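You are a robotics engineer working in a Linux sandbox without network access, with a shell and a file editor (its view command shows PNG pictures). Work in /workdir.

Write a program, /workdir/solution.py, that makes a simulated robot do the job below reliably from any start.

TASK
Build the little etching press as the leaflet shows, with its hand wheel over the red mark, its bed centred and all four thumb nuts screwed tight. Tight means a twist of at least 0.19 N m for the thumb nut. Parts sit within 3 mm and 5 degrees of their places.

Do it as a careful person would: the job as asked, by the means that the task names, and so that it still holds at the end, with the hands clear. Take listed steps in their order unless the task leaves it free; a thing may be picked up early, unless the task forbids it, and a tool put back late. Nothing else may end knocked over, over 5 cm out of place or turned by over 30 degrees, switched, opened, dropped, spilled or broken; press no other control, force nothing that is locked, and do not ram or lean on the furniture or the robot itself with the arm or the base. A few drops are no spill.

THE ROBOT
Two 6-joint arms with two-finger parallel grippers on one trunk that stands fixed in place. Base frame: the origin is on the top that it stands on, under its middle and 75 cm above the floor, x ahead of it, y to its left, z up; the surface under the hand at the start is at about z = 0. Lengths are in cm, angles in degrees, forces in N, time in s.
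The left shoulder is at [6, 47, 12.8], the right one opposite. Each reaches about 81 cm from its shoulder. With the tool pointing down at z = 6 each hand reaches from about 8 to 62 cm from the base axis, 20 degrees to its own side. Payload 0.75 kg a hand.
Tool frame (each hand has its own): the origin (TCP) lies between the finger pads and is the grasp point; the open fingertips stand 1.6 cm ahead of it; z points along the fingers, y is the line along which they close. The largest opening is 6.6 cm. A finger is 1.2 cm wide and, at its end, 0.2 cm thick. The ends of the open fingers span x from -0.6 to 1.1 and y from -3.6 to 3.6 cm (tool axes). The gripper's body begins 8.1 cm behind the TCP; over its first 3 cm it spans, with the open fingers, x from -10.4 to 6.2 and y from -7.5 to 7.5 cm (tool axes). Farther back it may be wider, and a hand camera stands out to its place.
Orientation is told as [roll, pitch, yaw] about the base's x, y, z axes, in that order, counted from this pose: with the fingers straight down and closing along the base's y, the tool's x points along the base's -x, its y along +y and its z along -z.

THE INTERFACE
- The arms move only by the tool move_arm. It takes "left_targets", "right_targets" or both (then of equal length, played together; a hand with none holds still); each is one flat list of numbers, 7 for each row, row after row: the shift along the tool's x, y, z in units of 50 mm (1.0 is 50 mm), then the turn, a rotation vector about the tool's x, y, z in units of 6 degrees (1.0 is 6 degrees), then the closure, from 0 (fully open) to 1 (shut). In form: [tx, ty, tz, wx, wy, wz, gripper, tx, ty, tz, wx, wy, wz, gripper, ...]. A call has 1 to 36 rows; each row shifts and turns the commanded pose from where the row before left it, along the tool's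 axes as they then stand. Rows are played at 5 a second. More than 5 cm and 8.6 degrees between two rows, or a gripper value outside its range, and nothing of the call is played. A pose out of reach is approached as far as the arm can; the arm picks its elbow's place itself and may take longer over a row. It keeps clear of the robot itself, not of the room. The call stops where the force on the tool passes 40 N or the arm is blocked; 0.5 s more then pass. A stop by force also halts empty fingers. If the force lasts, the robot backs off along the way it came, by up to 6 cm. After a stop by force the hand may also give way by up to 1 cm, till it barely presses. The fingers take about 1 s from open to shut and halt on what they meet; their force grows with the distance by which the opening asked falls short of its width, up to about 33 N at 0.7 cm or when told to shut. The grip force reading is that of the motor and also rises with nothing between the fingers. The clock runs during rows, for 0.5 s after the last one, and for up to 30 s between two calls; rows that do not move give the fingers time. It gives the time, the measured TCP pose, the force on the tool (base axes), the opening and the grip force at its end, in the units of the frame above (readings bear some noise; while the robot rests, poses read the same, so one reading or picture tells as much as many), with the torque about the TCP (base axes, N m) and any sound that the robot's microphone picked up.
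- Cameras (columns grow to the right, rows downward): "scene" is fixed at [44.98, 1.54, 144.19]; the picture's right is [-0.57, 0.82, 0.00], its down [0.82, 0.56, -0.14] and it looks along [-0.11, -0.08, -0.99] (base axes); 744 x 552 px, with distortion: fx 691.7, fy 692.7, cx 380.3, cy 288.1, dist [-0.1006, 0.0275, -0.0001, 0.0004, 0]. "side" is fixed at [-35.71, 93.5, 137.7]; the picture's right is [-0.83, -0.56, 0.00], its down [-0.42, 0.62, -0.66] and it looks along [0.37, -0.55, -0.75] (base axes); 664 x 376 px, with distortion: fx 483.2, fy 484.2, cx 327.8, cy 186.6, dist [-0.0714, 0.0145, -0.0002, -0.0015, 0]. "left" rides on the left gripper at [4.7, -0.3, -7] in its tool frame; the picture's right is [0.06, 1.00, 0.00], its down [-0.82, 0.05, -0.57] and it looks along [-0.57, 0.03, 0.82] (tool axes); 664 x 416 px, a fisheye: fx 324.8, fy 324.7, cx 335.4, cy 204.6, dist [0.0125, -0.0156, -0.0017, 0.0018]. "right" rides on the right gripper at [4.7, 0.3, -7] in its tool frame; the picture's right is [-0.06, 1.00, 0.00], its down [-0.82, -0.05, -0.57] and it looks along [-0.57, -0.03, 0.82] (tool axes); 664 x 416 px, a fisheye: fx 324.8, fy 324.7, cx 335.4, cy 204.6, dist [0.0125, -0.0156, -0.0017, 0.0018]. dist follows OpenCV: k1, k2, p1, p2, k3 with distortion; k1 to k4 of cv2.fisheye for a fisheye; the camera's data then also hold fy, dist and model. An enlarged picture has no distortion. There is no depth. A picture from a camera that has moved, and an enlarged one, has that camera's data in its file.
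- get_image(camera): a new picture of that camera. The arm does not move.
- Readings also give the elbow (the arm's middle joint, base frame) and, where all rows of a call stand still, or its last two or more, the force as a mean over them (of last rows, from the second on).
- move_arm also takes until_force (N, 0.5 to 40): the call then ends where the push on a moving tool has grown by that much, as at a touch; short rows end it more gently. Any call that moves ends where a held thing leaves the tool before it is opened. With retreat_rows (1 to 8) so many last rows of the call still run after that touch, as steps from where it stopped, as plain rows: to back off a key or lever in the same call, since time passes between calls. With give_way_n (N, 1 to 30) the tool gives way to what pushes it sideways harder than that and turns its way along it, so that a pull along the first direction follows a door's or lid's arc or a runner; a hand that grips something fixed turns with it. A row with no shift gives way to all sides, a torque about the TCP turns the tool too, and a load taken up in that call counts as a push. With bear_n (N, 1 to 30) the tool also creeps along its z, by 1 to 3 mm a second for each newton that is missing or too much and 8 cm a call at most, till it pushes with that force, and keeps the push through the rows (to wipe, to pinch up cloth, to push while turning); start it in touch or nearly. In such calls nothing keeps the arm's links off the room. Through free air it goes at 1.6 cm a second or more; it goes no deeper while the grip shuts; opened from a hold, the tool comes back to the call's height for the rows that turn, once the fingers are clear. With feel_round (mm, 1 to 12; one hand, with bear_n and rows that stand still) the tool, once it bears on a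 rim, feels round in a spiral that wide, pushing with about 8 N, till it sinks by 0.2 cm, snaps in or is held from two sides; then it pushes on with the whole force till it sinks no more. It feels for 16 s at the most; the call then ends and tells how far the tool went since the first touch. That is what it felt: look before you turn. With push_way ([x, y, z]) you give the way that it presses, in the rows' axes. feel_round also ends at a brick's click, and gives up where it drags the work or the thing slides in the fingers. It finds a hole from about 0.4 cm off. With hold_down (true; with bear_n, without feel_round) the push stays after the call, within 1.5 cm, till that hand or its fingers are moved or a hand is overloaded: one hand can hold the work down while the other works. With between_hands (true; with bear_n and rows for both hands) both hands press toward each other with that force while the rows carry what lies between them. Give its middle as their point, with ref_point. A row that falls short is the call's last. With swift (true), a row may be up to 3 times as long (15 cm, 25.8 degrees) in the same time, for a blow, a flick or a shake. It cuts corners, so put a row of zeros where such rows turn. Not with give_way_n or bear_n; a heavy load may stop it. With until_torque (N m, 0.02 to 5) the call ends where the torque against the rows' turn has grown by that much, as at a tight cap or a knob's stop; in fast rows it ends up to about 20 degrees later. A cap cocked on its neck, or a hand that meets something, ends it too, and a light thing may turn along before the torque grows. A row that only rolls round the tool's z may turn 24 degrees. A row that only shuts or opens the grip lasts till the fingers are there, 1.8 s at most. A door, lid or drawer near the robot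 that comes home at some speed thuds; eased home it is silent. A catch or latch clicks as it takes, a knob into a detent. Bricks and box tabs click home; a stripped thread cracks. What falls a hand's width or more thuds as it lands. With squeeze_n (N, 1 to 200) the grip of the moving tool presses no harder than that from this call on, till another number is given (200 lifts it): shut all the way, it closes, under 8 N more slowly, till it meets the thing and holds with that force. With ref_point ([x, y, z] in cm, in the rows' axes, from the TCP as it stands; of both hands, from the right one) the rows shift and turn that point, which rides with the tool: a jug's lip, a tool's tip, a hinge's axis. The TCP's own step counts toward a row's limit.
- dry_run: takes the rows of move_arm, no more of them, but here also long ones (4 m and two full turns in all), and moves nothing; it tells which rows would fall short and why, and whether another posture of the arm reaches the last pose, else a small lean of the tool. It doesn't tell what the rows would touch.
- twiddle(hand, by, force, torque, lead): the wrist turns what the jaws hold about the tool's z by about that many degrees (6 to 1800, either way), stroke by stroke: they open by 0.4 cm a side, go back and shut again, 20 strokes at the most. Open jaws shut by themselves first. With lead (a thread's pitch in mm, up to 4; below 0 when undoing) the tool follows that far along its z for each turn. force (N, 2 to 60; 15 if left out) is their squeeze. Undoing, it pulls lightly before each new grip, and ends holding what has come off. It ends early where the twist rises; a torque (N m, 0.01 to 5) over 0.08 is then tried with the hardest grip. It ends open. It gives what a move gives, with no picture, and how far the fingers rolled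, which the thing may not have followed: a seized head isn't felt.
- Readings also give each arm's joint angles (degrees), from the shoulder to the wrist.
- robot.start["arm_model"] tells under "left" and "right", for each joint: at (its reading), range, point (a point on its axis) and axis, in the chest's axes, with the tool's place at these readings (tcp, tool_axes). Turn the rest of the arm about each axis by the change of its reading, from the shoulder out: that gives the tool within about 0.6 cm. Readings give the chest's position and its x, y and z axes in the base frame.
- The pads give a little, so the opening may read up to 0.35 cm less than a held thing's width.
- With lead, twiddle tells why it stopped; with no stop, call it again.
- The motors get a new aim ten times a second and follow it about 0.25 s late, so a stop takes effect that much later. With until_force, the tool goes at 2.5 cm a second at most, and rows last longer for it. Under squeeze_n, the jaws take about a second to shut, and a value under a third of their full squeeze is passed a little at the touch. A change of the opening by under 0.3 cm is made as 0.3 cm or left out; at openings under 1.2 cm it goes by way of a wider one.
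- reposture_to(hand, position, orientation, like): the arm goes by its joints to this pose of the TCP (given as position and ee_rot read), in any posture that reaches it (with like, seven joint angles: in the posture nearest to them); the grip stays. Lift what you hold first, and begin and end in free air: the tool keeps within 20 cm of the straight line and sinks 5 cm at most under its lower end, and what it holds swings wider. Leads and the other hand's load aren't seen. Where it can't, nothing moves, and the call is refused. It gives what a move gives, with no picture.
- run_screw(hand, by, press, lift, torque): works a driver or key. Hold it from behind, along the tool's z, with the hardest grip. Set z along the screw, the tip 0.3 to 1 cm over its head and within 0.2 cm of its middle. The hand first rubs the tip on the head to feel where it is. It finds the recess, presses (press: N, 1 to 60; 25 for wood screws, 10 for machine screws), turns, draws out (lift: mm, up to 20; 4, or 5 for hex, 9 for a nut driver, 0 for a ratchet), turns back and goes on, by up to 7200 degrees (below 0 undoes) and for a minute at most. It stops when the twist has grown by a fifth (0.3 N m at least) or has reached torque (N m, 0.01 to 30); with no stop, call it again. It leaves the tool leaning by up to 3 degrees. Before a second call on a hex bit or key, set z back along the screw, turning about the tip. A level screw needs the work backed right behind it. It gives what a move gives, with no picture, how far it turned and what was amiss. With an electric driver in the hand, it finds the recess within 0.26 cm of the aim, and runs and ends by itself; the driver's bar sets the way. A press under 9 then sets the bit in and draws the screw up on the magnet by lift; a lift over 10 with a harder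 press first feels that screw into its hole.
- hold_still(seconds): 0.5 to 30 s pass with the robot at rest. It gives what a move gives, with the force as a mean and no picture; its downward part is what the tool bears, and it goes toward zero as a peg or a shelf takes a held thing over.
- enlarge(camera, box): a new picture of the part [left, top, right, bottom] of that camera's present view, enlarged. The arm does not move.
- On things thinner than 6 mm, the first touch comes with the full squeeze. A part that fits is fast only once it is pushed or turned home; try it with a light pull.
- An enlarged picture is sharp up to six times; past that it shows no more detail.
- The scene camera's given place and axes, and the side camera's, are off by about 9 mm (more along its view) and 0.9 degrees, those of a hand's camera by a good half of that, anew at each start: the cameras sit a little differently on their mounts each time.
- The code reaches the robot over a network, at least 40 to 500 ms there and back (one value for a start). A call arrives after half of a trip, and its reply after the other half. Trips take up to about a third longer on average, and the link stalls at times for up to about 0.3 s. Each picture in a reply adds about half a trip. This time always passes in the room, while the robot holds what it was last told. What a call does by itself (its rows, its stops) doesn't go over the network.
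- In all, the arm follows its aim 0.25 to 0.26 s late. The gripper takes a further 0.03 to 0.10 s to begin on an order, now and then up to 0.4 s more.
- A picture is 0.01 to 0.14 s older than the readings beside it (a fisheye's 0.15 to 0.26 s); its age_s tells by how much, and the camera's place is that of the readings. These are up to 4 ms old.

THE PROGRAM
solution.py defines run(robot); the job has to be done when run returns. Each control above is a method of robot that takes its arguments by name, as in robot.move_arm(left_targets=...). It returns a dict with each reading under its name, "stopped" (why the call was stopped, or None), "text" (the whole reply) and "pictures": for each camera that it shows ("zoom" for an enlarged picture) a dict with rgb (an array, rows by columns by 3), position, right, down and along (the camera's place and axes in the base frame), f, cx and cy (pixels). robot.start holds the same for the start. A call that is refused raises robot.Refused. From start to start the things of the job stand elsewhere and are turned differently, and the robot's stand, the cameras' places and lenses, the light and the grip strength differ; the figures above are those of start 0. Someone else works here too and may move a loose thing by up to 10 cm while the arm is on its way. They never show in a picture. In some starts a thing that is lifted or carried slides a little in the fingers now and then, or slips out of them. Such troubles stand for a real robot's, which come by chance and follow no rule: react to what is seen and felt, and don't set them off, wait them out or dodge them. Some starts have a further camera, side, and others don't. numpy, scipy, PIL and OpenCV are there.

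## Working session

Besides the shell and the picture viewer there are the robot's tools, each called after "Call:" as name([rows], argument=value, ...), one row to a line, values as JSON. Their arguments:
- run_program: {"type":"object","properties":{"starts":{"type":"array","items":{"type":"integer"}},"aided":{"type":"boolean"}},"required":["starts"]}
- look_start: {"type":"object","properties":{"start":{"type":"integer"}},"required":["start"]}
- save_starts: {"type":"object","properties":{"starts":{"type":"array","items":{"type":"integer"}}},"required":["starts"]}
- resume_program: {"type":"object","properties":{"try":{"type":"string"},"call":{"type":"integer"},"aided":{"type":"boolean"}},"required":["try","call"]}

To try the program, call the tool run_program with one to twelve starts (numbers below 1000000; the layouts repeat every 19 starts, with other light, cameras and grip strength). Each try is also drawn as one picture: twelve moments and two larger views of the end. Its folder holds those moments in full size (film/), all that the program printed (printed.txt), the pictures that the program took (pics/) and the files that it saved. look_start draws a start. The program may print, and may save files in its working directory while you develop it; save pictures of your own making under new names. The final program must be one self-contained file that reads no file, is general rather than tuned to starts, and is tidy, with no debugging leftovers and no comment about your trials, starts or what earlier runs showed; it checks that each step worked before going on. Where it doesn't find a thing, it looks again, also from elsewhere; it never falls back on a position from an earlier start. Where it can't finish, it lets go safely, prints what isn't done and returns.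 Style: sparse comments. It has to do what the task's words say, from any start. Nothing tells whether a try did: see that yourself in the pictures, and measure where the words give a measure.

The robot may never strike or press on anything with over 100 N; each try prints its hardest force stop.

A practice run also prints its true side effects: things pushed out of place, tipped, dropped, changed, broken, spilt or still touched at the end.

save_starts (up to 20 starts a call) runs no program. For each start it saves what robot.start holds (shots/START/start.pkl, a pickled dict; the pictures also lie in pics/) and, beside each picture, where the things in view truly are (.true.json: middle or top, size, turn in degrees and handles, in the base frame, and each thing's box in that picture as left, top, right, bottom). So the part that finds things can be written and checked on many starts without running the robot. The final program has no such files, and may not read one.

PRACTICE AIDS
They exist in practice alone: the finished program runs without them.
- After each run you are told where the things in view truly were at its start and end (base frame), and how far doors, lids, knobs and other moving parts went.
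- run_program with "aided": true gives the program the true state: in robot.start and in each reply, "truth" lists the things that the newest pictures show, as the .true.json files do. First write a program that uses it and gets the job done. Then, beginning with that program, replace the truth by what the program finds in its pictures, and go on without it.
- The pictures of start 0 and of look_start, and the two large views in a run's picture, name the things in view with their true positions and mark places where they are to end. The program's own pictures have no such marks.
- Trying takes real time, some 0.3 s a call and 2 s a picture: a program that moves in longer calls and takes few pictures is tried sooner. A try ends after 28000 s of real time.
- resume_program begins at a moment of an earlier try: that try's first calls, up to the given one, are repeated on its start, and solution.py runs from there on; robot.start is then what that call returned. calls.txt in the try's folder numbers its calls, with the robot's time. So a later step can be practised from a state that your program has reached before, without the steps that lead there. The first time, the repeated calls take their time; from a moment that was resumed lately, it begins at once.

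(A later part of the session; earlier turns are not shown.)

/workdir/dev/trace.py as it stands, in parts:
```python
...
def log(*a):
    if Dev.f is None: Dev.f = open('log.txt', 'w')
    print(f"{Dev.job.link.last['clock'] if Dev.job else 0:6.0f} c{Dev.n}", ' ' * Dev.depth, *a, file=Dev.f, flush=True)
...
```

Call:
run_program(starts=[0,1,2,4,6,13,17,9], aided=true)

```text
start 0: the program ran to its end; ended at 699 s after 461 calls; force stops 0; side effects: none; picture: runs/017_start0/film.png
truly, at the start (base frame, cm): bearing block middle [46.6, 22.7, 2.3], turned -156.0 degrees; bearing block middle [25.2, 6.6, 2.3], turned -76.0 degrees; bearing block middle [47.3, 11.6, 2.3], turned 42.0 degrees; bearing block middle [23.7, 21.1, 2.3], turned 93.0 degrees; lower press roller middle [37.9, 12.0, 2.6], turned -180.0 degrees; thin bed roller middle [35.8, 27.0, 2.0], turned -180.0 degrees; thin bed roller middle [41.8, 27.0, 2.0], turned -180.0 degrees; spacer sleeve middle [18.7, -23.3, 0.7], turned -77.0 degrees; spacer sleeve middle [19.1, -11.5, 0.7], turned 97.0 degrees; spacer sleeve middle [19.5, -52.6, 0.7], turned 31.0 degrees; spacer sleeve middle [18.6, -39.9, 0.7], turned -1.0 degrees; press bed middle [33.3, -21.3, 1.4], turned -90.0 degrees; top press roller middle [39.9, -36.6, 3.9], turned -180.0 degrees; bridge bar middle [27.3, 26.5, 1.3], turned -90.0 degrees; bridge bar middle [29.3, 34.4, 1.3], turned 91.0 degrees; thumb nut middle [12.1, -13.5, 0.9], turned -154.0 degrees
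truly, at the end (base frame, cm): bearing block middle [32.8, -1.6, 3.5], turned -90.0 degrees; bearing block middle [32.9, -11.5, 3.5], turned 91.0 degrees; bearing block middle [47.3, 11.6, 2.3], turned 42.0 degrees; bearing block middle [23.7, 21.1, 2.3], turned 93.0 degrees; lower press roller middle [32.9, -6.5, 4.3], turned -180.0 degrees; thin bed roller middle [25.3, -6.5, 5.0], turned 0.0 degrees; thin bed roller middle [40.3, -6.5, 5.0], turned 0.0 degrees; spacer sleeve middle [29.8, -11.5, 5.7], turned 104.0 degrees; spacer sleeve middle [29.8, -1.5, 5.7], turned -113.0 degrees; spacer sleeve middle [35.8, -1.5, 5.7], turned -53.0 degrees; spacer sleeve middle [35.8, -11.5, 5.7], turned -25.0 degrees; press bed middle [33.0, -6.5, 6.4], turned 90.0 degrees; top press roller middle [39.9, -36.6, 3.9], turned -180.0 degrees; bridge bar middle [27.3, 26.5, 1.3], turned -90.0 degrees; bridge bar middle [29.3, 34.4, 1.3], turned 91.0 degrees; thumb nut middle [12.1, -13.5, 0.9], turned -154.0 degrees
Not finished: no way was found to bring a bed to its place. Not in place: bed, bearing block, bearing block, top roller, bridge bar, bridge bar, thumb nut, thumb nut, thumb nut, thumb nut. Nuts not tight: 4.

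start 1: the program ran to its end; ended at 657 s after 343 calls; force stops 0; side effects: none; picture: runs/017_start1/film.png
truly, at the start (base frame, cm): bearing block middle [45.4, 6.0, 2.3], turned 76.0 degrees; bearing block middle [47.7, 21.2, 2.3], turned 179.0 degrees; bearing block middle [18.6, 7.9, 0.9], turned -64.0 degrees; bearing block middle [19.9, 18.1, 2.1], turned 102.0 degrees; lower press roller middle [37.8, 12.0, 2.6], turned -180.0 degrees; thin bed roller middle [35.8, 27.0, 2.0], turned -180.0 degrees; thin bed roller middle [41.8, 27.0, 2.0], turned -180.0 degrees; spacer sleeve middle [49.0, -39.9, 1.5], turned 97.0 degrees; spacer sleeve middle [18.2, -8.9, 0.7], turned 162.0 degrees; spacer sleeve middle [25.1, -40.6, 1.5], turned 11.0 degrees; spacer sleeve middle [18.3, -42.3, 0.7], turned -27.0 degrees; press bed middle [33.3, -21.3, 1.4], turned -90.0 degrees; top press roller middle [39.9, -36.6, 3.9], turned -180.0 degrees; bridge bar middle [27.7, 39.2, 0.5], turned -9.0 degrees; bridge bar middle [27.3, 31.5, 1.3], turned -90.0 degrees; thumb nut middle [48.9, -20.5, 1.7], turned 37.0 degrees
truly, at the end (base frame, cm): bearing block middle [45.4, 6.0, 2.3], turned 76.0 degrees; bearing block middle [32.8, -11.5, 3.5], turned -90.0 degrees; bearing block middle [18.6, 7.9, 0.9], turned -64.0 degrees; bearing block middle [32.7, -1.5, 3.5], turned -90.0 degrees; lower press roller middle [32.8, -6.5, 4.3], turned -180.0 degrees; thin bed roller middle [35.8, 27.0, 2.0], turned -180.0 degrees; thin bed roller middle [41.8, 27.0, 2.0], turned -180.0 degrees; spacer sleeve middle [49.0, -39.9, 1.5], turned 97.0 degrees; spacer sleeve middle [18.2, -8.9, 0.7], turned 162.0 degrees; spacer sleeve middle [25.1, -40.6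, 1.5], turned 11.0 degrees; spacer sleeve middle [18.3, -42.3, 0.7], turned -27.0 degrees; press bed middle [33.3, -21.3, 1.4], turned -90.0 degrees; top press roller middle [39.9, -36.6, 3.9], turned -180.0 degrees; bridge bar middle [27.7, 39.2, 0.5], turned -9.0 degrees; bridge bar middle [27.3, 31.5, 1.3], turned -90.0 degrees; thumb nut middle [48.9, -20.5, 1.7], turned 37.0 degrees
Not finished: no way was found to bring a lower roller to its place. Not in place: lower roller, thin roller, thin roller, sleeve, sleeve, sleeve, sleeve, bed, bearing block, bearing block, top roller, bridge bar, bridge bar, thumb nut, thumb nut, thumb nut, thumb nut. Nuts not tight: 4.

start 2: the program ran to its end; ended at 1171 s after 635 calls; force stops 0; side effects: press block is still touched; picture: runs/017_start2/film.png
truly, at the start (base frame, cm): bearing block middle [22.2, 11.7, 2.3], turned 76.0 degrees; bearing block middle [45.3, 14.7, 2.3], turned 37.0 degrees; bearing block middle [27.6, 24.4, 2.3], turned 71.0 degrees; bearing block middle [51.4, 31.8, 2.0], turned 139.0 degrees; lower press roller middle [37.9, 17.0, 2.6], turned 180.0 degrees; thin bed roller middle [35.8, 32.0, 2.0], turned 180.0 degrees; thin bed roller middle [41.8, 32.0, 2.0], turned 180.0 degrees; spacer sleeve middle [49.0, -15.4, 1.5], turned 73.0 degrees; spacer sleeve middle [18.1, -24.8, 0.7], turned 25.0 degrees; spacer sleeve middle [18.7, -33.1, 0.7], turned 66.0 degrees; spacer sleeve middle [12.1, -34.5, 0.7], turned 87.0 degrees; press bed middle [22.9, -14.9, 1.4], turned -81.0 degrees; top press roller middle [39.9, -31.6, 3.9], turned -180.0 degrees; bridge bar middle [27.1, 35.5, 1.3], turned 107.0 degrees; bridge bar middle [27.4, 49.3, 0.5], turned -106.0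 degrees; thumb nut middle [48.6, -32.9, 1.7], turned 163.0 degrees
truly, at the end (base frame, cm): bearing block middle [32.8, 3.6, 3.5], turned -90.0 degrees; bearing block middle [32.8, -6.5, 3.5], turned -89.0 degrees; bearing block middle [32.8, -6.5, 7.9], turned -90.0 degrees; bearing block middle [30.9, 42.3, 21.7], turned -90.0 degrees; lower press roller middle [32.8, -1.5, 4.3], turned 180.0 degrees; thin bed roller middle [25.3, -1.5, 5.0], turned 0.0 degrees; thin bed roller middle [40.3, -1.6, 5.0], turned 0.0 degrees; spacer sleeve middle [29.8, -6.5, 5.7], turned -111.0 degrees; spacer sleeve middle [29.8, 3.6, 5.7], turned -67.0 degrees; spacer sleeve middle [35.9, -6.4, 5.7], turned -145.0 degrees; spacer sleeve middle [35.8, 3.5, 5.7], turned -68.0 degrees; press bed middle [32.8, -1.5, 6.4], turned -90.0 degrees; top press roller middle [39.9, -31.6, 3.9], turned 180.0 degrees; bridge bar middle [27.1, 35.5, 1.3], turned 107.0 degrees; bridge bar middle [27.4, 49.3, 0.5], turned -106.0 degrees; thumb nut middle [48.6, -32.9, 1.7], turned 163.0 degrees
Not finished: a bearing block would not go into its place. Not in place: bearing block, top roller, bridge bar, bridge bar, thumb nut, thumb nut, thumb nut, thumb nut. Nuts not tight: 4.

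start 4: the program ran to its end; ended at 641 s after 411 calls; force stops 0; side effects: none; picture: runs/017_start4/film.png
truly, at the start (base frame, cm): bearing block middle [26.2, 5.2, 2.3], turned 118.0 degrees; bearing block middle [49.4, 20.5, 2.3], turned -56.0 degrees; bearing block middle [43.8, 7.3, 2.3], turned -30.0 degrees; bearing block middle [18.0, 12.5, 1.5], turned 169.0 degrees; lower press roller middle [37.9, 12.0, 2.6], turned 180.0 degrees; thin bed roller middle [35.8, 27.0, 2.0], turned -180.0 degrees; thin bed roller middle [41.8, 27.0, 2.0], turned -180.0 degrees; spacer sleeve middle [18.9, -2.4, 0.7], turned -168.0 degrees; spacer sleeve middle [49.0, -25.2, 1.5], turned 157.0 degrees; spacer sleeve middle [18.3, -48.5, 0.7], turned 55.0 degrees; spacer sleeve middle [26.2, -54.5, 0.7], turned -40.0 degrees; press bed middle [20.8, -22.1, 1.3], turned 98.0 degrees; top press roller middle [39.9, -36.6, 3.9], turned -180.0 degrees; bridge bar middle [27.2, 24.9, 1.3], turned -115.0 degrees; bridge bar middle [29.4, 31.9, 1.3], turned 83.0 degrees; thumb nut middle [19.7, -7.2, 0.9], turned 180.0 degrees
truly, at the end (base frame, cm): bearing block middle [26.2, 5.2, 2.3], turned 118.0 degrees; bearing block middle [32.8, -1.5, 3.5], turned -90.0 degrees; bearing block middle [43.8, 7.3, 2.3], turned -30.0 degrees; bearing block middle [32.8, -11.5, 3.5], turned -90.0 degrees; lower press roller middle [32.8, -6.5, 4.3], turned 180.0 degrees; thin bed roller middle [25.3, -6.6, 5.0], turned 0.0 degrees; thin bed roller middle [40.3, -6.5, 5.0], turned 180.0 degrees; spacer sleeve middle [29.8, -1.5, 5.7], turned -70.0 degrees; spacer sleeve middle [29.8, -11.5, 5.7], turned -8.0 degrees; spacer sleeve middle [35.8, -1.6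, 5.7], turned -9.0 degrees; spacer sleeve middle [35.8, -11.5, 5.7], turned -157.0 degrees; press bed middle [11.7, -19.5, 1.0], turned 97.0 degrees; top press roller middle [39.9, -36.6, 3.9], turned 180.0 degrees; bridge bar middle [27.2, 24.9, 1.3], turned -116.0 degrees; bridge bar middle [29.4, 31.9, 1.3], turned 83.0 degrees; thumb nut middle [19.7, -7.2, 0.9], turned 180.0 degrees
Not finished: no way was found to bring a bed to its place. Not in place: bed, bearing block, bearing block, top roller, bridge bar, bridge bar, thumb nut, thumb nut, thumb nut, thumb nut. Nuts not tight: 4.

start 6: the program ran to its end; ended at 625 s after 382 calls; force stops 0; side effects: none; picture: runs/017_start6/film.png
truly, at the start (base frame, cm): bearing block middle [27.3, 15.0, 2.3], turned -27.0 degrees; bearing block middle [22.0, 25.1, 2.3], turned -91.0 degrees; bearing block middle [46.8, 4.2, 2.3], turned -4.0 degrees; bearing block middle [47.4, 14.1, 2.3], turned -30.0 degrees; lower press roller middle [37.9, 17.0, 2.6], turned 180.0 degrees; thin bed roller middle [35.8, 32.0, 2.0], turned 180.0 degrees; thin bed roller middle [41.8, 32.0, 2.0], turned 180.0 degrees; spacer sleeve middle [27.2, -21.6, 1.5], turned 164.0 degrees; spacer sleeve middle [45.3, -28.6, 1.5], turned -125.0 degrees; spacer sleeve middle [24.5, -42.1, 1.5], turned 69.0 degrees; spacer sleeve middle [5.7, -35.6, 0.7], turned -35.0 degrees; press bed middle [33.3, -16.3, 1.4], turned -90.0 degrees; top press roller middle [39.9, -31.6, 3.9], turned -180.0 degrees; bridge bar middle [34.9, 46.8, 0.5], turned 95.0 degrees; bridge bar middle [28.7, 33.3, 1.3], turned 103.0 degrees; thumb nut middle [18.7, -27.9, 0.9], turned 106.0 degrees
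truly, at the end (base frame, cm): bearing block middle [32.8, 3.5, 3.5], turned -90.0 degrees; bearing block middle [22.0, 25.1, 2.3], turned -91.0 degrees; bearing block middle [46.8, 4.2, 2.3], turned -4.0 degrees; bearing block middle [32.8, -6.5, 3.5], turned 90.0 degrees; lower press roller middle [32.8, -1.6, 4.3], turned 180.0 degrees; thin bed roller middle [35.8, 32.0, 2.0], turned 180.0 degrees; thin bed roller middle [41.8, 32.0, 2.0], turned 180.0 degrees; spacer sleeve middle [27.2, -21.6, 1.5], turned 164.0 degrees; spacer sleeve middle [45.3, -28.6, 1.5], turned -125.0 degrees; spacer sleeve middle [24.5, -42.1, 1.5], turned 69.0 degrees; spacer sleeve middle [5.7, -35.6, 0.7], turned -35.0 degrees; press bed middle [33.3, -16.3, 1.4], turned -90.0 degrees; top press roller middle [39.9, -31.6, 3.9], turned 180.0 degrees; bridge bar middle [34.9, 46.8, 0.5], turned 95.0 degrees; bridge bar middle [28.7, 33.3, 1.3], turned 103.0 degrees; thumb nut middle [18.7, -27.9, 0.9], turned 106.0 degrees
Not finished: no way was found to bring a lower roller to its place. Not in place: lower roller, thin roller, thin roller, sleeve, sleeve, sleeve, sleeve, bed, bearing block, bearing block, top roller, bridge bar, bridge bar, thumb nut, thumb nut, thumb nut, thumb nut. Nuts not tight: 4.

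start 13: the program ran to its end; ended at 1386 s after 866 calls; force stops 0; side effects: none; picture: runs/017_start13/film.png
truly, at the start (base frame, cm): bearing block middle [13.7, 14.5, 1.5], turned -16.0 degrees; bearing block middle [42.3, 39.0, 2.3], turned 35.0 degrees; bearing block middle [23.1, 17.2, 2.3], turned -61.0 degrees; bearing block middle [17.8, 24.1, 2.3], turned -86.0 degrees; lower press roller middle [32.9, 17.0, 2.6], turned -180.0 degrees; thin bed roller middle [30.8, 32.0, 2.0], turned -180.0 degrees; thin bed roller middle [36.8, 32.0, 2.0], turned -180.0 degrees; spacer sleeve middle [35.4, -45.4, 0.7], turned 2.0 degrees; spacer sleeve middle [13.8, -22.4, 0.7], turned 166.0 degrees; spacer sleeve middle [17.8, -45.2, 0.7], turned -72.0 degrees; spacer sleeve middle [13.5, -37.0, 0.7], turned -175.0 degrees; press bed middle [25.5, -15.1, 1.4], turned 100.0 degrees; top press roller middle [34.9, -31.6, 3.9], turned -180.0 degrees; bridge bar middle [22.3, 31.5, 1.3], turned -90.0 degrees; bridge bar middle [27.6, 41.0, 1.1], turned 50.0 degrees; thumb nut middle [41.5, -16.7, 1.7], turned -48.0 degrees
truly, at the end (base frame, cm): bearing block middle [27.7, -6.5, 3.5], turned 89.0 degrees; bearing block middle [27.8, 3.5, 7.9], turned 90.0 degrees; bearing block middle [27.8, -6.5, 7.9], turned 90.0 degrees; bearing block middle [27.8, 3.6, 3.5], turned 90.0 degrees; lower press roller middle [27.7, -1.5, 4.3], turned 0.0 degrees; thin bed roller middle [20.3, -1.5, 5.0], turned 0.0 degrees; thin bed roller middle [35.3, -1.5, 5.0], turned 0.0 degrees; spacer sleeve middle [24.8, 3.5, 5.7], turned 158.0 degrees; spacer sleeve middle [24.8, -6.5, 5.7], turned -19.0 degrees; spacer sleeve middle [30.8, 3.5, 5.7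], turned -176.0 degrees; spacer sleeve middle [30.8, -6.5, 5.7], turned -57.0 degrees; press bed middle [27.9, -1.5, 6.4], turned 90.0 degrees; top press roller middle [27.8, -3.1, 8.7], turned 180.0 degrees; bridge bar middle [27.7, 3.4, 10.9], turned -90.0 degrees; bridge bar middle [27.7, -6.5, 9.9], turned -90.0 degrees; thumb nut middle [41.5, -16.7, 1.7], turned -48.0 degrees
Not finished: no way was found to bring a bridge bar to its place. Not in place: bridge bar, thumb nut, thumb nut, thumb nut, thumb nut. Nuts not tight: 4.

start 17: the program ran to its end; ended at 1350 s after 843 calls; force stops 1, the hardest at 46 N; side effects: none; picture: runs/017_start17/film.png
truly, at the start (base frame, cm): bearing block middle [51.4, 21.6, 2.1], turned 49.0 degrees; bearing block middle [44.7, 37.1, 0.9], turned -82.0 degrees; bearing block middle [29.7, 10.8, 2.3], turned -76.0 degrees; bearing block middle [27.3, 21.5, 2.3], turned -90.0 degrees; lower press roller middle [37.8, 12.0, 2.6], turned -180.0 degrees; thin bed roller middle [35.8, 27.0, 2.0], turned -180.0 degrees; thin bed roller middle [41.8, 27.0, 2.0], turned -180.0 degrees; spacer sleeve middle [23.4, -32.2, 1.5], turned 138.0 degrees; spacer sleeve middle [51.2, -29.5, 0.7], turned 92.0 degrees; spacer sleeve middle [19.2, -43.9, 0.7], turned 65.0 degrees; spacer sleeve middle [20.1, -38.4, 0.7], turned -94.0 degrees; press bed middle [34.3, -19.2, 1.4], turned 95.0 degrees; top press roller middle [39.9, -36.6, 3.9], turned -180.0 degrees; bridge bar middle [27.3, 26.5, 1.3], turned -90.0 degrees; bridge bar middle [27.0, 35.8, 1.1], turned 146.0 degrees; thumb nut middle [18.1, -15.7, 0.9], turned 106.0 degrees
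truly, at the end (base frame, cm): bearing block middle [32.8, -1.5, 3.5], turned 90.0 degrees; bearing block middle [44.7, 37.1, 0.9], turned -82.0 degrees; bearing block middle [32.8, -11.5, 3.5], turned 89.0 degrees; bearing block middle [34.6, 20.6, 2.3], turned -89.0 degrees; lower press roller middle [32.8, -6.4, 4.3], turned -180.0 degrees; thin bed roller middle [25.3, -6.6, 5.0], turned 0.0 degrees; thin bed roller middle [40.3, -6.4, 5.0], turned 180.0 degrees; spacer sleeve middle [29.8, -11.5, 5.7], turned -41.0 degrees; spacer sleeve middle [51.2, -29.5, 0.7], turned 92.0 degrees; spacer sleeve middle [35.8, -11.5, 5.7], turned 52.0 degrees; spacer sleeve middle [29.8, -1.5, 5.7], turned -157.0 degrees; press bed middle [34.3, -19.2, 1.4], turned 95.0 degrees; top press roller middle [39.9, -36.6, 3.9], turned -180.0 degrees; bridge bar middle [27.3, 26.5, 1.3], turned -90.0 degrees; bridge bar middle [27.0, 35.8, 1.1], turned 146.0 degrees; thumb nut middle [18.1, -15.7, 0.9], turned 106.0 degrees
Not finished: no way was found to bring a sleeve to its place. Not in place: sleeve, bed, bearing block, bearing block, top roller, bridge bar, bridge bar, thumb nut, thumb nut, thumb nut, thumb nut. Nuts not tight: 4.

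start 9: the program ran to its end; ended at 331 s after 197 calls; force stops 0; side effects: none; picture: runs/017_start9/film.png
truly, at the start (base frame, cm): bearing block middle [27.3, 11.5, 2.3], turned -90.0 degrees; bearing block middle [46.8, 24.7, 2.3], turned 160.0 degrees; bearing block middle [18.2, 8.6, 1.5], turned -179.0 degrees; bearing block middle [18.2, 21.7, 1.5], turned -152.0 degrees; lower press roller middle [37.9, 17.0, 2.6], turned 180.0 degrees; thin bed roller middle [35.8, 32.0, 2.0], turned 180.0 degrees; thin bed roller middle [41.8, 32.0, 2.0], turned 180.0 degrees; spacer sleeve middle [47.8, -22.9, 1.5], turned -67.0 degrees; spacer sleeve middle [18.8, -23.3, 0.7], turned -36.0 degrees; spacer sleeve middle [17.8, -41.9, 0.7], turned -102.0 degrees; spacer sleeve middle [18.5, -33.6, 0.7], turned -9.0 degrees; press bed middle [26.8, -15.5, 1.4], turned -79.0 degrees; top press roller middle [39.9, -31.6, 3.9], turned -180.0 degrees; bridge bar middle [35.1, 47.6, 0.5], turned -44.0 degrees; bridge bar middle [27.0, 30.9, 1.3], turned 153.0 degrees; thumb nut middle [46.0, -17.4, 1.7], turned 29.0 degrees
truly, at the end (base frame, cm): bearing block middle [27.3, 11.5, 2.3], turned -90.0 degrees; bearing block middle [46.8, 24.7, 2.3], turned 160.0 degrees; bearing block middle [32.8, -6.5, 3.5], turned -90.0 degrees; bearing block middle [32.7, 3.5, 3.5], turned 90.0 degrees; lower press roller middle [32.8, -1.6, 4.3], turned -180.0 degrees; thin bed roller middle [35.8, 32.0, 2.0], turned 180.0 degrees; thin bed roller middle [41.8, 32.0, 2.0], turned 180.0 degrees; spacer sleeve middle [47.8, -22.9, 1.5], turned -68.0 degrees; spacer sleeve middle [18.8, -23.3, 0.7], turned -36.0 degrees; spacer sleeve middle [17.8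, -41.9, 0.7], turned -102.0 degrees; spacer sleeve middle [18.5, -33.6, 0.7], turned -9.0 degrees; press bed middle [26.8, -15.5, 1.4], turned -79.0 degrees; top press roller middle [39.9, -31.6, 3.9], turned 180.0 degrees; bridge bar middle [35.1, 47.6, 0.5], turned -44.0 degrees; bridge bar middle [27.0, 30.9, 1.3], turned 153.0 degrees; thumb nut middle [46.0, -17.4, 1.7], turned 29.0 degrees
Not finished: no way was found to bring a lower roller to its place. Not in place: lower roller, thin roller, thin roller, sleeve, sleeve, sleeve, sleeve, bed, bearing block, bearing block, top roller, bridge bar, bridge bar, thumb nut, thumb nut, thumb nut, thumb nut. Nuts not tight: 4.
```

```bash
cd /workdir; cat > dev/lg.sh <<'EOF'
#!/bin/bash
# lg.sh run from to [all]
f=/workdir/runs/$1/log.txt
if [ -z "$4" ]; then pat="glide ->\|roll ->\|base_seen ->\|fit base\|spot_base"; else pat="XXXX"; fi
awk -v a=$2 -v b=$3 '{c=substr($2,2)+0; if (c>=a && c<=b) print}' $f | grep -v "$pat" | sed 's/__init__ -> //; s/stopped in //; s/  */ /g' | cut -c1-${W:-175}
EOF
chmod +x dev/lg.sh; echo 9; dev/lg.sh 017_start9 140 200; echo 6;  dev/lg.sh 017_start6 130 400 | grep "fit lower\|SEATED\|plan" | head -24
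```

```text
9
 243 c140 pick -> ok w1.74
 243 c140 plan 2.0 left (33.6,3.4,3.5) l0 e45 r0.10 o2.7
 249 c144 fit bearing block 0.79 n229 d[ 0.03 -0.02 0.08 -0.02 -0.14 -0.24] all 0.79
 249 c144 inspect -> True held [0.4 0.02 0.67] w1.71
 249 c144 plan 1.6 left (33.6,3.4,3.5) l0 e45 r0.10 o2.7
 249 c144 insert left (33.6,3.4,3.5) l0 e45 r0.10 o2.7
 256 c148 insert -> in
 262 c154 fit bearing block 0.67 n227 d[-0.02 -0. 0.02 -0.01 0.25 -0.23] all 0.67
 262 c154 check_seat -> SEATED [0. 0. 0.]
 262 c154 fill ======== lower roller [0. 0. 2.3] cpu38 MB273
 262 c154 plan 1.6 left (38.7,16.9,2.6) l9 e86 r0.00 o4.6 | left (33.6,-1.6,4.3) l9 e38 r0.10 o3.9
 275 c160 fit lower roller+ 0.62 n324 d[ 0.01 0.03 0.02 -1.4 -0.93 0.13] all 0.62 0.58
 275 c160 refind -> [38.71 16.94 2.6 ] yaw-0 tilt1.7
 275 c160 plan 1.2 left (38.7,16.9,2.6) l10 e87 r0.00 o4.6 | left (33.6,-1.6,4.3) l9 e38 r0.10 o3.9
 275 c160 pick left (38.7,16.9,2.6) l10 e87 r0.00 o4.6
 284 c166 pick -> ok w2.91
 284 c166 plan 1.1 left (33.6,-1.6,4.3) l9 e38 r0.10 o3.9
 288 c170 fit lower roller 0.75 n194 d[-0.02 0.02 -0.08 0.91 -0.01 -0.1 ] all 0.75
 288 c170 inspect -> True held [0.3 0.02 1.01] w2.91
 288 c170 plan 0.7 left (33.6,-1.6,4.3) l10 e40 r0.10 o3.9
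 288 c170 insert left (33.6,-1.6,4.3) l10 e40 r0.10 o3.9
 297 c177 insert -> in
 303 c183 fit lower roller 0.54 n202 d[ 0.01 0.02 -0.66 4.14 -0.01 0.53] all 0.47 0.54 0.46 0.29 0.31 0.26
 303 c183 check_seat -> NOT SEATED [ 0.01 0.01 -0.66]
 303 c183 plan 1.6 right (33.6,-1.6,3.6) l4 e41 r0.00 o4.6 | right (33.6,-1.6,4.3) l0 e35 r0.10 o3.9
 313 c189 search SEARCH lower roller [33.64 -1.56 0. ]
 325 c196 survey -> 2
 325 c196 find lower roller next 0.21
 325 c196 find lower roller next 0.25 | 0.30 [1.52 0.97 1.5 ] yaw0 tilt0.0
 325 c196 fit lower roller 0.57 n142 d[-0.08 -0.1 -1.04 -3.21 0.01 -0.53] all 0.57 0.48
 325 c196 refind -> [33.64 -1.56 3.64] yaw0 tilt4.1
 325 c196 plan inf 
 325 c196 fill RAISED Unfinished('no way was found to bring a lower roller to its place')
 325 c196 finish 
 331 c197 END 43.560454513
6
 228 c134 plan 1.2 right (33.9,-6.3,3.5) l0 e53 r0.10 o2.7
 236 c138 plan 1.2 right (33.9,-6.3,3.5) l1 e54 r0.10 o2.7
 248 c147 check_seat -> SEATED [ 0. -0. 0.]
 248 c147 plan 2.1 left (28.3,15.2,2.3) l0 e93 r0.00 o3.4 | left (33.9,3.7,3.5) l0 e46 r0.10 o2.7
 262 c153 plan 1.7 left (28.4,15.2,2.3) l0 e93 r0.00 o3.4 | left (33.9,3.7,3.5) l0 e46 r0.10 o2.7
 272 c159 plan 1.8 left (33.9,3.7,3.5) l0 e46 r0.10 o2.7
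 276 c163 plan 1.4 left (33.9,3.7,3.5) l0 e46 r0.10 o2.7
 289 c173 check_seat -> SEATED [0. 0. 0.]
 289 c173 plan 1.5 left (38.9,17.2,2.6) l9 e87 r0.00 o4.6 | left (33.9,-1.3,4.3) l9 e40 r0.10 o3.9
 301 c179 fit lower roller+ 0.58 n328 d[-0.02 0. 0.04 -0.92 -0.61 0.1 ] all 0.58 0.56
 301 c179 plan 1.2 left (38.8,17.2,2.6) l10 e88 r0.00 o4.6 | left (33.9,-1.3,4.3) l9 e40 r0.10 o3.9
 310 c186 plan 1.0 left (33.9,-1.3,4.3) l9 e40 r0.10 o3.9
 314 c190 fit lower roller 0.71 n187 d[-0.02 0.04 -0.05 0.62 -0. -0.08] all 0.71
 314 c190 plan 0.6 left (33.9,-1.3,4.3) l9 e40 r0.10 o3.9
 331 c206 fit lower roller 0.54 n216 d[ 0.03 0.01 -0.65 3.42 0. 0.05] all 0.42 0.54 0.47 0.45 0.40 0.33
 331 c206 check_seat -> NOT SEATED [ 0.03 0.01 -0.65]
 331 c206 plan 1.4 left (33.9,-1.3,3.7) l6 e33 r0.00 o4.6 | left (33.9,-1.3,4.3) l9 e40 r0.10 o3.9
 387 c249 fit lower roller 0.62 n185 d[ 0.01 -0.02 0. -0. -0. -0.63] all 0.58 0.62
 387 c249 plan 8.9 right (52.0,-2.7,2.0) l27 e28 r0.00 o4.6 | right (14.0,0.0,1.5) l27 e92 r0.00 o3.9 | right (14.0,0.0,1.5) l9 e78 r0.00 o3.9 | right (33.9,-1.3,4.3) l9 e48 r
 418 c265 fit lower roller+ 0.37 n334 d[ 0.63 0.16 0.93 1.88 1.19 -0.11] all 0.37 0.24
 418 c265 plan 1.5 right (52.0,-13.3,1.8) l9 e40 r0.00 o4.6 | right (33.9,-1.3,4.3) l9 e48 r0.10 o3.9
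 481 c306 fit lower roller+ 0.39 n321 d[ 0.6 -0.18 0.5 1.85 0.78 -0.11] all 0.39 0.35
 481 c306 plan 14.6 right (52.0,1.7,1.9) l36 e22 r0.00 o3.9 | right (14.0,0.0,1.5) l36 e97 r0.00 o3.9 | right (14.0,0.0,1.5) l9 e78 r0.00 o3.9 | right (33.9,-1.3,4.3) l9 e48 r
 512 c322 fit lower roller+ 0.37 n340 d[ 0.79 -0.1 0.87 1.91 -0.06 -0.44] all 0.37 0.22
```

```bash
cd /workdir && echo 0; dev/lg.sh 017_start0 395 470; echo 4;  dev/lg.sh 017_start4 365 420
```

```text
0
 618 c398 fit sleeve 0.75 n83 d[-0.04 0.1 0.01 2.57 1.81 -0.07] all 0.75
 618 c398 inspect -> True held [0.37 0.01 1.36] w1.41
 618 c398 plan 3.8 right (36.4,-2.1,5.7) l33 e66 r0.35 o2.5
 618 c398 insert right (36.4,-2.1,5.7) l33 e66 r0.35 o2.5
 626 c403 insert -> in
 632 c409 fit sleeve 0.85 n54 d[ 0.03 -0.02 0. 0.05 0.08 -0. ] all 0.85
 632 c409 check_seat -> SEATED [-0. 0. 0.]
 632 c409 fill ======== bed [0. 0. 4.4] cpu62 MB286
 632 c409 plan 2.7 right (33.6,-21.8,1.4) l1 e96 r0.00 o6.6 | right (33.3,-7.0,6.4) l0 e57 r0.35 o6.6
 638 c414 fit bed 0.93 n182 d[ 0.04 0. -0.06 0.71 0.02 -0.08] all 0.93 0.92 0.93 0.92
 638 c414 refind -> [ 33.63 -21.82 1.36] yaw-1 tilt0.2
 638 c414 plan 2.3 right (33.6,-21.8,1.4) l0 e96 r0.00 o6.6 | right (33.3,-7.0,6.4) l0 e57 r0.35 o6.6
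 638 c414 pick right (33.6,-21.8,1.4) l0 e96 r0.00 o6.6
 646 c419 pick -> ok w5.74
 646 c419 plan 2.5 right (33.3,-7.0,6.4) l0 e57 r0.35 o6.6
 654 c423 fit bed 0.82 n146 d[-0.06 -0.02 -0.02 0.03 -0.05 0.13] all 0.82
 654 c423 inspect -> True held [0.3 0.02 1.26] w5.74
 654 c423 plan 1.6 right (33.3,-7.0,6.4) l0 e57 r0.35 o6.6
 654 c423 insert right (33.3,-7.0,6.4) l0 e57 r0.35 o6.6
 659 c427 insert -> in
 664 c433 fit bed 0.89 n192 d[ 0.23 -0.02 0.03 0.07 0.02 -0.19] all 0.89
 664 c433 check_seat -> NOT SEATED [ 0.23 -0.02 0.03]
 664 c433 plan 4.4 right (33.6,-7.1,6.4) l0 e56 r0.00 o6.6 | right (33.3,-7.0,6.4) l0 e57 r0.35 o6.6
 668 c438 fit bed 0.90 n186 d[ 0.03 -0.04 0.06 -0.15 0.22 -0. ] all 0.90 0.31
 668 c438 refind -> [33.59 -7.1 6.49] yaw179 tilt0.3
 668 c438 plan 4.6 right (33.6,-7.1,6.5) l0 e56 r0.00 o6.6 | right (33.3,-7.0,6.4) l0 e57 r0.35 o6.6
 668 c438 pick right (33.6,-7.1,6.5) l0 e56 r0.00 o6.6
 678 c445 pick -> ok w5.74
 678 c445 plan 1.8 right (33.3,-7.0,6.4) l0 e57 r0.35 o6.6
 680 c449 fit bed 0.81 n152 d[-0.09 -0.02 -0.1 0.1 -0.09 0.16] all 0.81
 680 c449 inspect -> True held [0.23 0.02 1.44] w5.74
 680 c449 plan 1.1 right (33.3,-7.0,6.4) l0 e56 r0.35 o6.6
 680 c449 insert right (33.3,-7.0,6.4) l0 e56 r0.35 o6.6
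 686 c454 insert -> in
 691 c460 fit bed 0.89 n189 d[ 0.28 0.03 0.04 0.05 -0.01 0.12] all 0.89
 691 c460 check_seat -> NOT SEATED [0.28 0.03 0.04]
 691 c460 plan inf 
 691 c460 fill RAISED Unfinished('no way was found to bring a bed to its place')
 691 c460 finish 
 699 c461 END 65.422529583
4
 578 c370 fit sleeve 0.86 n68 d[ 0.01 0.01 0.01 -0.05 -0.01 0. ] all 0.86
 578 c370 check_seat -> SEATED [ 0. -0. 0.]
 578 c370 fill ======== sleeve [3. 5. 3.7] cpu68 MB284
 578 c370 plan 5.2 right (17.5,-48.0,0.6) l17 e133 r0.10 o3.2 | right (34.3,-0.6,5.7) l18 e48 r0.10 o2.5
 578 c370 go RAISED Stopped('no free way')
 578 c370 back_off BACK right
 581 c372 plan 7.7 right (17.5,-48.0,0.6) l17 e133 r0.10 o3.2 | right (34.3,-0.6,5.7) l18 e48 r0.10 o2.5
 581 c372 go RAISED Stopped('no free way')
 581 c372 back_off BACK right
 583 c374 plan 10.1 right (17.5,-48.0,0.6) l35 e121 r0.19 o3.2 | right (34.3,-0.6,5.7) l36 e58 r0.60 o2.5
 590 c379 fit sleeve 0.71 n140 d[0.13 0.03 0.06 0.52 0.41 0.01] all 0.71 0.69 0.70 0.69 0.12 0.12 0.21 0.19 0.20
 590 c379 refind -> [ 17.61 -47.94 0.63] yaw-0 tilt0.3
 590 c379 plan 9.3 right (17.6,-47.9,0.6) l36 e120 r0.19 o3.2 | right (34.3,-0.6,5.7) l36 e58 r0.60 o2.5
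 590 c379 pick right (17.6,-47.9,0.6) l36 e120 r0.19 o3.2
 599 c384 pick -> ok w1.46
 599 c384 plan 5.1 right (34.3,-0.6,5.7) l36 e58 r0.60 o2.5
 605 c388 fit sleeve 0.76 n88 d[-0.02 0.09 -0.04 3.03 2.23 -0.02] all 0.76
 605 c388 inspect -> True held [0.39 0.03 1.29] w1.38
 605 c388 plan 3.7 right (34.3,-0.6,5.7) l32 e65 r0.35 o2.5
 605 c388 insert right (34.3,-0.6,5.7) l32 e65 r0.35 o2.5
 612 c392 insert -> in
 618 c398 fit sleeve 0.89 n56 d[ 0.01 -0.07 -0. 0.16 0.02 -0. ] all 0.89
 618 c398 check_seat -> SEATED [0. 0. 0.]
 618 c398 fill ======== bed [0. 0. 4.4] cpu72 MB287
 618 c398 plan 2.7 right (19.5,-21.5,1.3) l4 e115 r0.00 o6.6 | right (31.3,-5.7,6.4) l0 e55 r0.35 o6.6
 625 c403 search SEARCH bed [ 19.51 -21.45 0. ]
 635 c410 survey -> 2
 635 c410 find bed next 0.64 | 0.64 [ 10.22 -18.57 -0.2 ] yaw8 tilt11.5
 635 c410 fit bed 0.15 n179 d[-0.1 0.37 0.01 -0.12 1.09 -1.63] all 0.15
 635 c410 refind -> [ 19.51 -21.45 1.27] yaw9 tilt4.3
 635 c410 plan inf 
 635 c410 fill RAISED Unfinished('no way was found to bring a bed to its place')
 635 c410 finish 
 641 c411 END 75.180904288
```

```bash
cd /workdir && echo 2; grep -c BLOCKED runs/017_start2/log.txt; grep "=====" runs/017_start2/log.txt | tail -2;  dev/lg.sh 017_start2 470 540 | head -50; echo; dev/lg.sh 017_start2 628 640; echo 13; grep "=====" runs/017_start13/log.txt | tail -1; dev/lg.sh 017_start13 830 870
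```

```text
2
0
   799 c429  fill ======== bearing block [ 0.  -5.   5.9] cpu69 MB291
   894 c478  fill ======== bearing block [0.  5.  5.9] cpu78 MB295
 888 c472 insert -> in
 894 c478 fit bearing block 0.68 n219 d[-0.07 0.02 0.02 -0.04 0.08 0.3 ] all 0.68
 894 c478 check_seat -> SEATED [0. 0. 0.]
 894 c478 fill ======== bearing block [0. 5. 5.9] cpu78 MB295
 894 c478 plan 1.0 left (51.5,31.3,1.9) l9 e57 r0.00 o3.4 | left (32.6,3.2,7.9) l0 e48 r0.10 o2.7
 905 c484 fit bearing block 0.71 n242 d[-0. 0.02 0.08 -0.83 0.83 -0.35] all 0.69 0.32 0.71 0.36 0.68 0.28 0.30 0.18 0.37 0.18 0.42 0.24 0.39 0.23
 905 c484 refind -> [51.56 31.32 1.97] yaw50 tilt171.7
 905 c484 plan 19.6 left (51.6,31.3,2.0) l39 e78 r0.00 o3.4 | left (10.0,9.0,4.2) l45 e127 r0.00 o2.7 | right (10.0,9.0,4.2) l54 e86 r0.00 o2.7 | right (32.6,3.2,7.9) l36 e46 
 914 c489 fit bearing block 0.72 n238 d[0.05 0.23 0.45 0.52 9.42 4.26] all 0.71 0.28 0.71 0.28 0.71 0.28 0.69 0.28 0.65 0.28 0.25 0.21 0.23 0.37
 914 c489 refind -> [51.49 31.43 1.95] yaw50 tilt170.6
 914 c489 plan 19.3 left (51.5,31.4,1.9) l40 e77 r0.00 o3.4 | left (10.0,9.0,4.2) l45 e127 r0.00 o2.7 | right (10.0,9.0,4.2) l54 e86 r0.00 o2.7 | right (32.6,3.2,7.9) l36 e46 
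 914 c489 pick left (51.5,31.4,1.9) l40 e77 r0.00 o3.4
 929 c496 pick -> ok w1.74
 929 c496 plan 16.8 left (10.0,9.0,4.2) l45 e127 r0.00 o2.7 | right (10.0,9.0,4.2) l54 e86 r0.00 o2.7 | right (32.6,3.2,7.9) l36 e46 r0.10 o2.7
 942 c501 fit bearing block 0.57 n130 d[-0.02 0. 0.01 -0.17 0. 0.18] all 0.57
 942 c501 inspect -> True held [0.33 0.02 0.89] w1.74
 942 c501 plan 16.8 left (10.0,9.0,4.2) l45 e127 r0.00 o2.7 | right (10.0,9.0,4.2) l54 e86 r0.00 o2.7 | right (32.6,3.2,7.9) l36 e46 r0.10 o2.7
 942 c501 put_down left (10.0,9.0,4.2) l45 e127 r0.00 o2.7
 951 c506 plan 9.6 right (10.0,8.8,4.2) l53 e98 r0.00 o3.4 | right (32.6,3.2,7.9) l36 e46 r0.10 o2.7
 969 c513 fit bearing block 0.74 n277 d[-0.1 -0.11 0.01 0.66 0.37 0.31] all 0.66 0.64 0.74 0.72 0.29 0.23 0.39 0.39 0.27 0.28 0.31 0.30 0.30 0.30
 969 c513 refind -> [10.06 8.69 4.21] yaw120 tilt89.2
 969 c513 plan 10.1 left (10.1,8.7,4.2) l53 e138 r0.00 o3.4 | left (32.6,3.2,7.9) l36 e72 r0.10 o2.7
 987 c519 fit bearing block 0.52 n296 d[-0.03 -0.04 0.02 -1.68 -1.11 -2.11] all 0.52 0.48 0.48 0.45 0.19 0.20 0.47 0.44 0.41 0.48 0.28 0.25 0.27 0.18
 987 c519 refind -> [10.03 8.65 4.23] yaw-55 tilt91.2
 987 c519 plan 10.7 left (10.0,8.6,4.2) l46 e133 r0.00 o3.4 | left (32.6,3.2,7.9) l45 e76 r0.10 o2.7
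 987 c519 pick left (10.0,8.6,4.2) l46 e133 r0.00 o3.4
 1006 c530 pick -> ok w1.74
 1006 c530 plan 7.1 left (32.6,3.2,7.9) l45 e76 r0.10 o2.7
 1006 c530 go RAISED Stopped('no free way')
 1006 c530 back_off BACK left
 1010 c532 plan 7.7 left (14.0,6.0,1.5) l45 e116 r0.00 o2.7 | left (14.0,6.0,1.5) l0 e89 r0.00 o2.7 | left (32.6,3.2,7.9) l0 e48 r0.10 o2.7
 1010 c532 go RAISED Stopped('no free way')
 1010 c532 back_off BACK left
 1012 c534 plan 7.7 left (14.0,6.0,1.5) l45 e116 r0.00 o2.7 | left (14.0,6.0,1.5) l0 e89 r0.00 o2.7 | left (32.6,3.2,7.9) l0 e48 r0.10 o2.7
 1012 c534 go RAISED Stopped('no free way')
 1012 c534 back_off BACK left
 1015 c536 plan 7.7 left (14.0,6.0,1.5) l45 e116 r0.00 o2.7 | left (14.0,6.0,1.5) l0 e89 r0.00 o2.7 | left (32.6,3.2,7.9) l0 e48 r0.10 o2.7
 1015 c536 go RAISED Stopped('no free way')
 1015 c536 back_off BACK left
 1018 c538 plan 7.7 left (14.0,6.0,1.5) l45 e116 r0.00 o2.7 | left (14.0,6.0,1.5) l0 e89 r0.00 o2.7 | left (32.6,3.2,7.9) l0 e48 r0.10 o2.7
 1018 c538 go RAISED Stopped('no free way')
 1018 c538 back_off BACK left
 1021 c540 plan 7.7 left (14.0,6.0,1.5) l45 e116 r0.00 o2.7 | left (14.0,6.0,1.5) l0 e89 r0.00 o2.7 | left (32.6,3.2,7.9) l0 e48 r0.10 o2.7
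 1021 c540 go RAISED Stopped('no free way')
 1021 c540 back_off BACK left

 1153 c628 plan 7.7 left (14.0,6.0,1.5) l45 e116 r0.00 o2.7 | left (14.0,6.0,1.5) l0 e89 r0.00 o2.7 | left (32.6,3.2,7.9) l0 e48 r0.10 o2.7
 1153 c628 go RAISED Stopped('no free way')
 1153 c628 back_off BACK left
 1156 c630 plan 7.7 left (14.0,6.0,1.5) l45 e116 r0.00 o2.7 | left (14.0,6.0,1.5) l0 e89 r0.00 o2.7 | left (32.6,3.2,7.9) l0 e48 r0.10 o2.7
 1156 c630 go RAISED Stopped('no free way')
 1156 c630 back_off BACK left
 1160 c632 plan 7.7 left (14.0,6.0,1.5) l45 e116 r0.00 o2.7 | left (14.0,6.0,1.5) l0 e89 r0.00 o2.7 | left (32.6,3.2,7.9) l0 e48 r0.10 o2.7
 1160 c632 go RAISED Stopped('no free way')
 1160 c632 back_off BACK left
 1162 c634 fill RAISED Unfinished('a bearing block would not go into its place')
 1162 c634 finish 
 1162 c634 set_aside ASIDE
 1162 c634 plan 7.1 left (32.6,3.2,7.9) l45 e76 r0.10 o2.7
 1162 c634 go RAISED Stopped('no free way')
 1162 c634 set_aside RAISED Stopped('no free way')
 1162 c634 set_aside ASIDE
 1162 c634 plan 7.1 left (32.6,3.2,7.9) l45 e76 r0.10 o2.7
 1162 c634 go RAISED Stopped('no free way')
 1162 c634 set_aside RAISED Stopped('no free way')
 1162 c634 set_aside ASIDE
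 1162 c634 plan 7.1 left (32.6,3.2,7.9) l45 e76 r0.10 o2.7
 1162 c634 go RAISED Stopped('no free way')
 1162 c634 set_aside RAISED Stopped('no free way')
 1171 c635 END 142.969913188
13
   872 c566  fill ======== bridge bar [0.  5.  7.9] cpu72 MB292
 1337 c847 go RAISED Stopped('no free way')
 1337 c847 back_off BACK right
 1344 c852 survey -> 8
 1344 c852 find bridge bar next 0.43 | 0.39 [17.55 11.68 1.68] yaw90 tilt81.8
 1344 c852 fit bridge bar 0.02 n245 d[ 0.32 -0.51 0. 0.43 -0.47 6.03] all 0.02 0.01 0.01 0.01
 1344 c852 refind -> [55.4 23.29 0.9 ] yaw41 tilt90.0
 1344 c852 plan 25.0 left (17.5,11.7,1.7) l8 e99 r0.00 o2.6 | left (8.0,12.0,0.9) l0 e103 r0.00 o1.9 | left (8.0,12.0,0.9) l45 e98 r0.03 o1.9 | left (8.0,-12.0,4.2) l45 e50 r0
 1359 c858 search SEARCH bridge bar [17.55 11.68 0. ]
 1371 c865 survey -> 2
 1371 c865 find bridge bar next 0.47 | 0.47 [31.42 7.53 1.3 ] yaw0 tilt0.5
 1371 c865 fit bridge bar 0.08 n141 d[ 1.34 0.05 0.03 -0.08 -4.46 0.59] all 0.06 0.02 0.08
 1371 c865 refind -> [17.55 11.68 1.68] yaw90 tilt81.8
 1371 c865 plan inf 
 1371 c865 fill RAISED Unfinished('no way was found to bring a bridge bar to its place')
 1371 c865 finish 
 1386 c866 END 136.038542353
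```

```bash
cd /workdir && W=200 dev/lg.sh 017_start13 566 640 | head -34; echo 17; grep "=====\|STOP\|SEARCH\|MISSED\|BLOCKED\|NOT SEATED\|RAISED\|ASIDE\|SOUND" runs/017_start17/log.txt | sed 's/  */ /g' | cut -c1-110 | awk '{k=$3 $4 $5; if (k!=p) print; p=k}' | head -60
```

```text
 872 c566 fit bridge bar 0.80 n187 d[-0.05 0.02 0.01 -0.05 0.13 -0.12] all 0.80
 872 c566 check_seat -> SEATED [0. 0. 0.]
 872 c566 fill ======== bridge bar [0. 5. 7.9] cpu72 MB292
 872 c566 plan 2.0 left (22.6,31.5,1.3) l0 e125 r0.00 o3.4 | left (28.1,3.5,9.9) l0 e57 r0.60 o2.7
 879 c571 fit bridge bar 0.84 n270 d[ 0.1 -0.09 -0.03 -3.27 -0. 0.08] all 0.84 0.83 0.84 0.83 0.46 0.46 0.44 0.44 0.48 0.35 0.37 0.29 0.33 0.27
 879 c571 refind -> [22.58 31.45 1.25] yaw0 tilt0.4
 879 c571 plan 1.6 left (22.6,31.5,1.3) l0 e125 r0.00 o3.4 | left (28.1,3.5,9.9) l0 e57 r0.60 o2.7
 879 c571 pick left (22.6,31.5,1.3) l0 e125 r0.00 o3.4
 888 c576 pick -> ok w1.7
 888 c576 plan 1.8 left (28.1,3.5,9.9) l0 e53 r0.60 o2.7
 892 c580 fit bridge bar 0.78 n214 d[ 0.02 -0.01 -0.03 0.14 0.28 0.29] all 0.78
 892 c580 inspect -> True held [-1.21 0.01 1.17] w1.7
 892 c580 plan 1.4 left (28.1,3.5,9.9) l0 e54 r0.90 o2.7
 892 c580 insert left (28.1,3.5,9.9) l0 e54 r0.90 o2.7
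 897 c584 insert -> in
 902 c590 fit bridge bar 0.83 n193 d[-0.09 -0.06 0.37 -0.12 -0.19 0.46] all 0.40 0.82 0.83 0.81 0.80 0.81 0.38 0.42
 902 c590 check_seat -> NOT SEATED [-0.09 -0.06 0.97]
 902 c590 plan 1.6 left (28.0,3.4,10.9) l0 e50 r0.00 o3.4 | left (28.1,3.5,9.9) l0 e53 r0.60 o2.7
 907 c595 search SEARCH bridge bar [27.99 3.44 0. ]
 918 c602 survey -> 2
 918 c602 find bridge bar next 0.37 | 0.34 [ 53.48 -25.18 0.5 ] yaw142 tilt0.0
 918 c602 fit bridge bar 0.86 n219 d[-0. -0.02 0.01 3.61 -0.14 0.09] all 0.86 0.00
 918 c602 refind -> [27.99 3.44 10.87] yaw0 tilt0.2
 918 c602 plan 3.2 right (53.5,-25.2,0.5) l9 e63 r0.08 o3.4 | right (28.1,3.5,9.9) l9 e35 r0.90 o2.7
 932 c608 search SEARCH bridge bar [ 53.48 -25.18 0. ]
 942 c612 survey -> 1
 942 c612 find bridge bar next 0.19
17
 71 c44 go RAISED Stopped('no free way')
 162 c99 fill ======== bearing block [ 0. -5. 1.5] cpu33 MB272
 196 c104 search SEARCH bearing block [26.88 21.63 0. ]
 293 c163 fill ======== bearing block [0. 5. 1.5] cpu45 MB283
 346 c190 STOP move_arm stopped in row 11 (left hand): the force on the tool passed its limit at 46 N (the rea
 346 c190 glide RAISED Stopped('stopped in row 11 (left hand): the force on the tool passed its limit at 46 N 
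 346 c190 insert RAISED Stopped('stopped in row 11 (left hand): the force on the tool passed its limit at 46 N
 415 c231 fill ======== lower roller [0. 0. 2.3] cpu53 MB293
 495 c282 fill ======== thin roller [-7.5 0. 3. ] cpu57 MB293
 606 c351 check_seat -> NOT SEATED [-0.02 -0.3 0.39]
 944 c629 fill ======== sleeve [-3. -5. 3.7] cpu76 MB293
 954 c634 search SEARCH sleeve [ 50.92 -29.43 0. ]
 1064 c697 fill ======== sleeve [-3. 5. 3.7] cpu86 MB293
 1076 c702 search SEARCH sleeve [ 19.84 -38.17 0. ]
 1198 c764 fill ======== sleeve [ 3. -5. 3.7] cpu104 MB293
 1216 c770 search SEARCH sleeve [53.82 14.86 0. ]
 1302 c820 fill ======== sleeve [3. 5. 3.7] cpu120 MB293
 1315 c826 search SEARCH sleeve [48.85 53.8 0. ]
 1345 c842 fill RAISED Unfinished('no way was found to bring a sleeve to its place')
```

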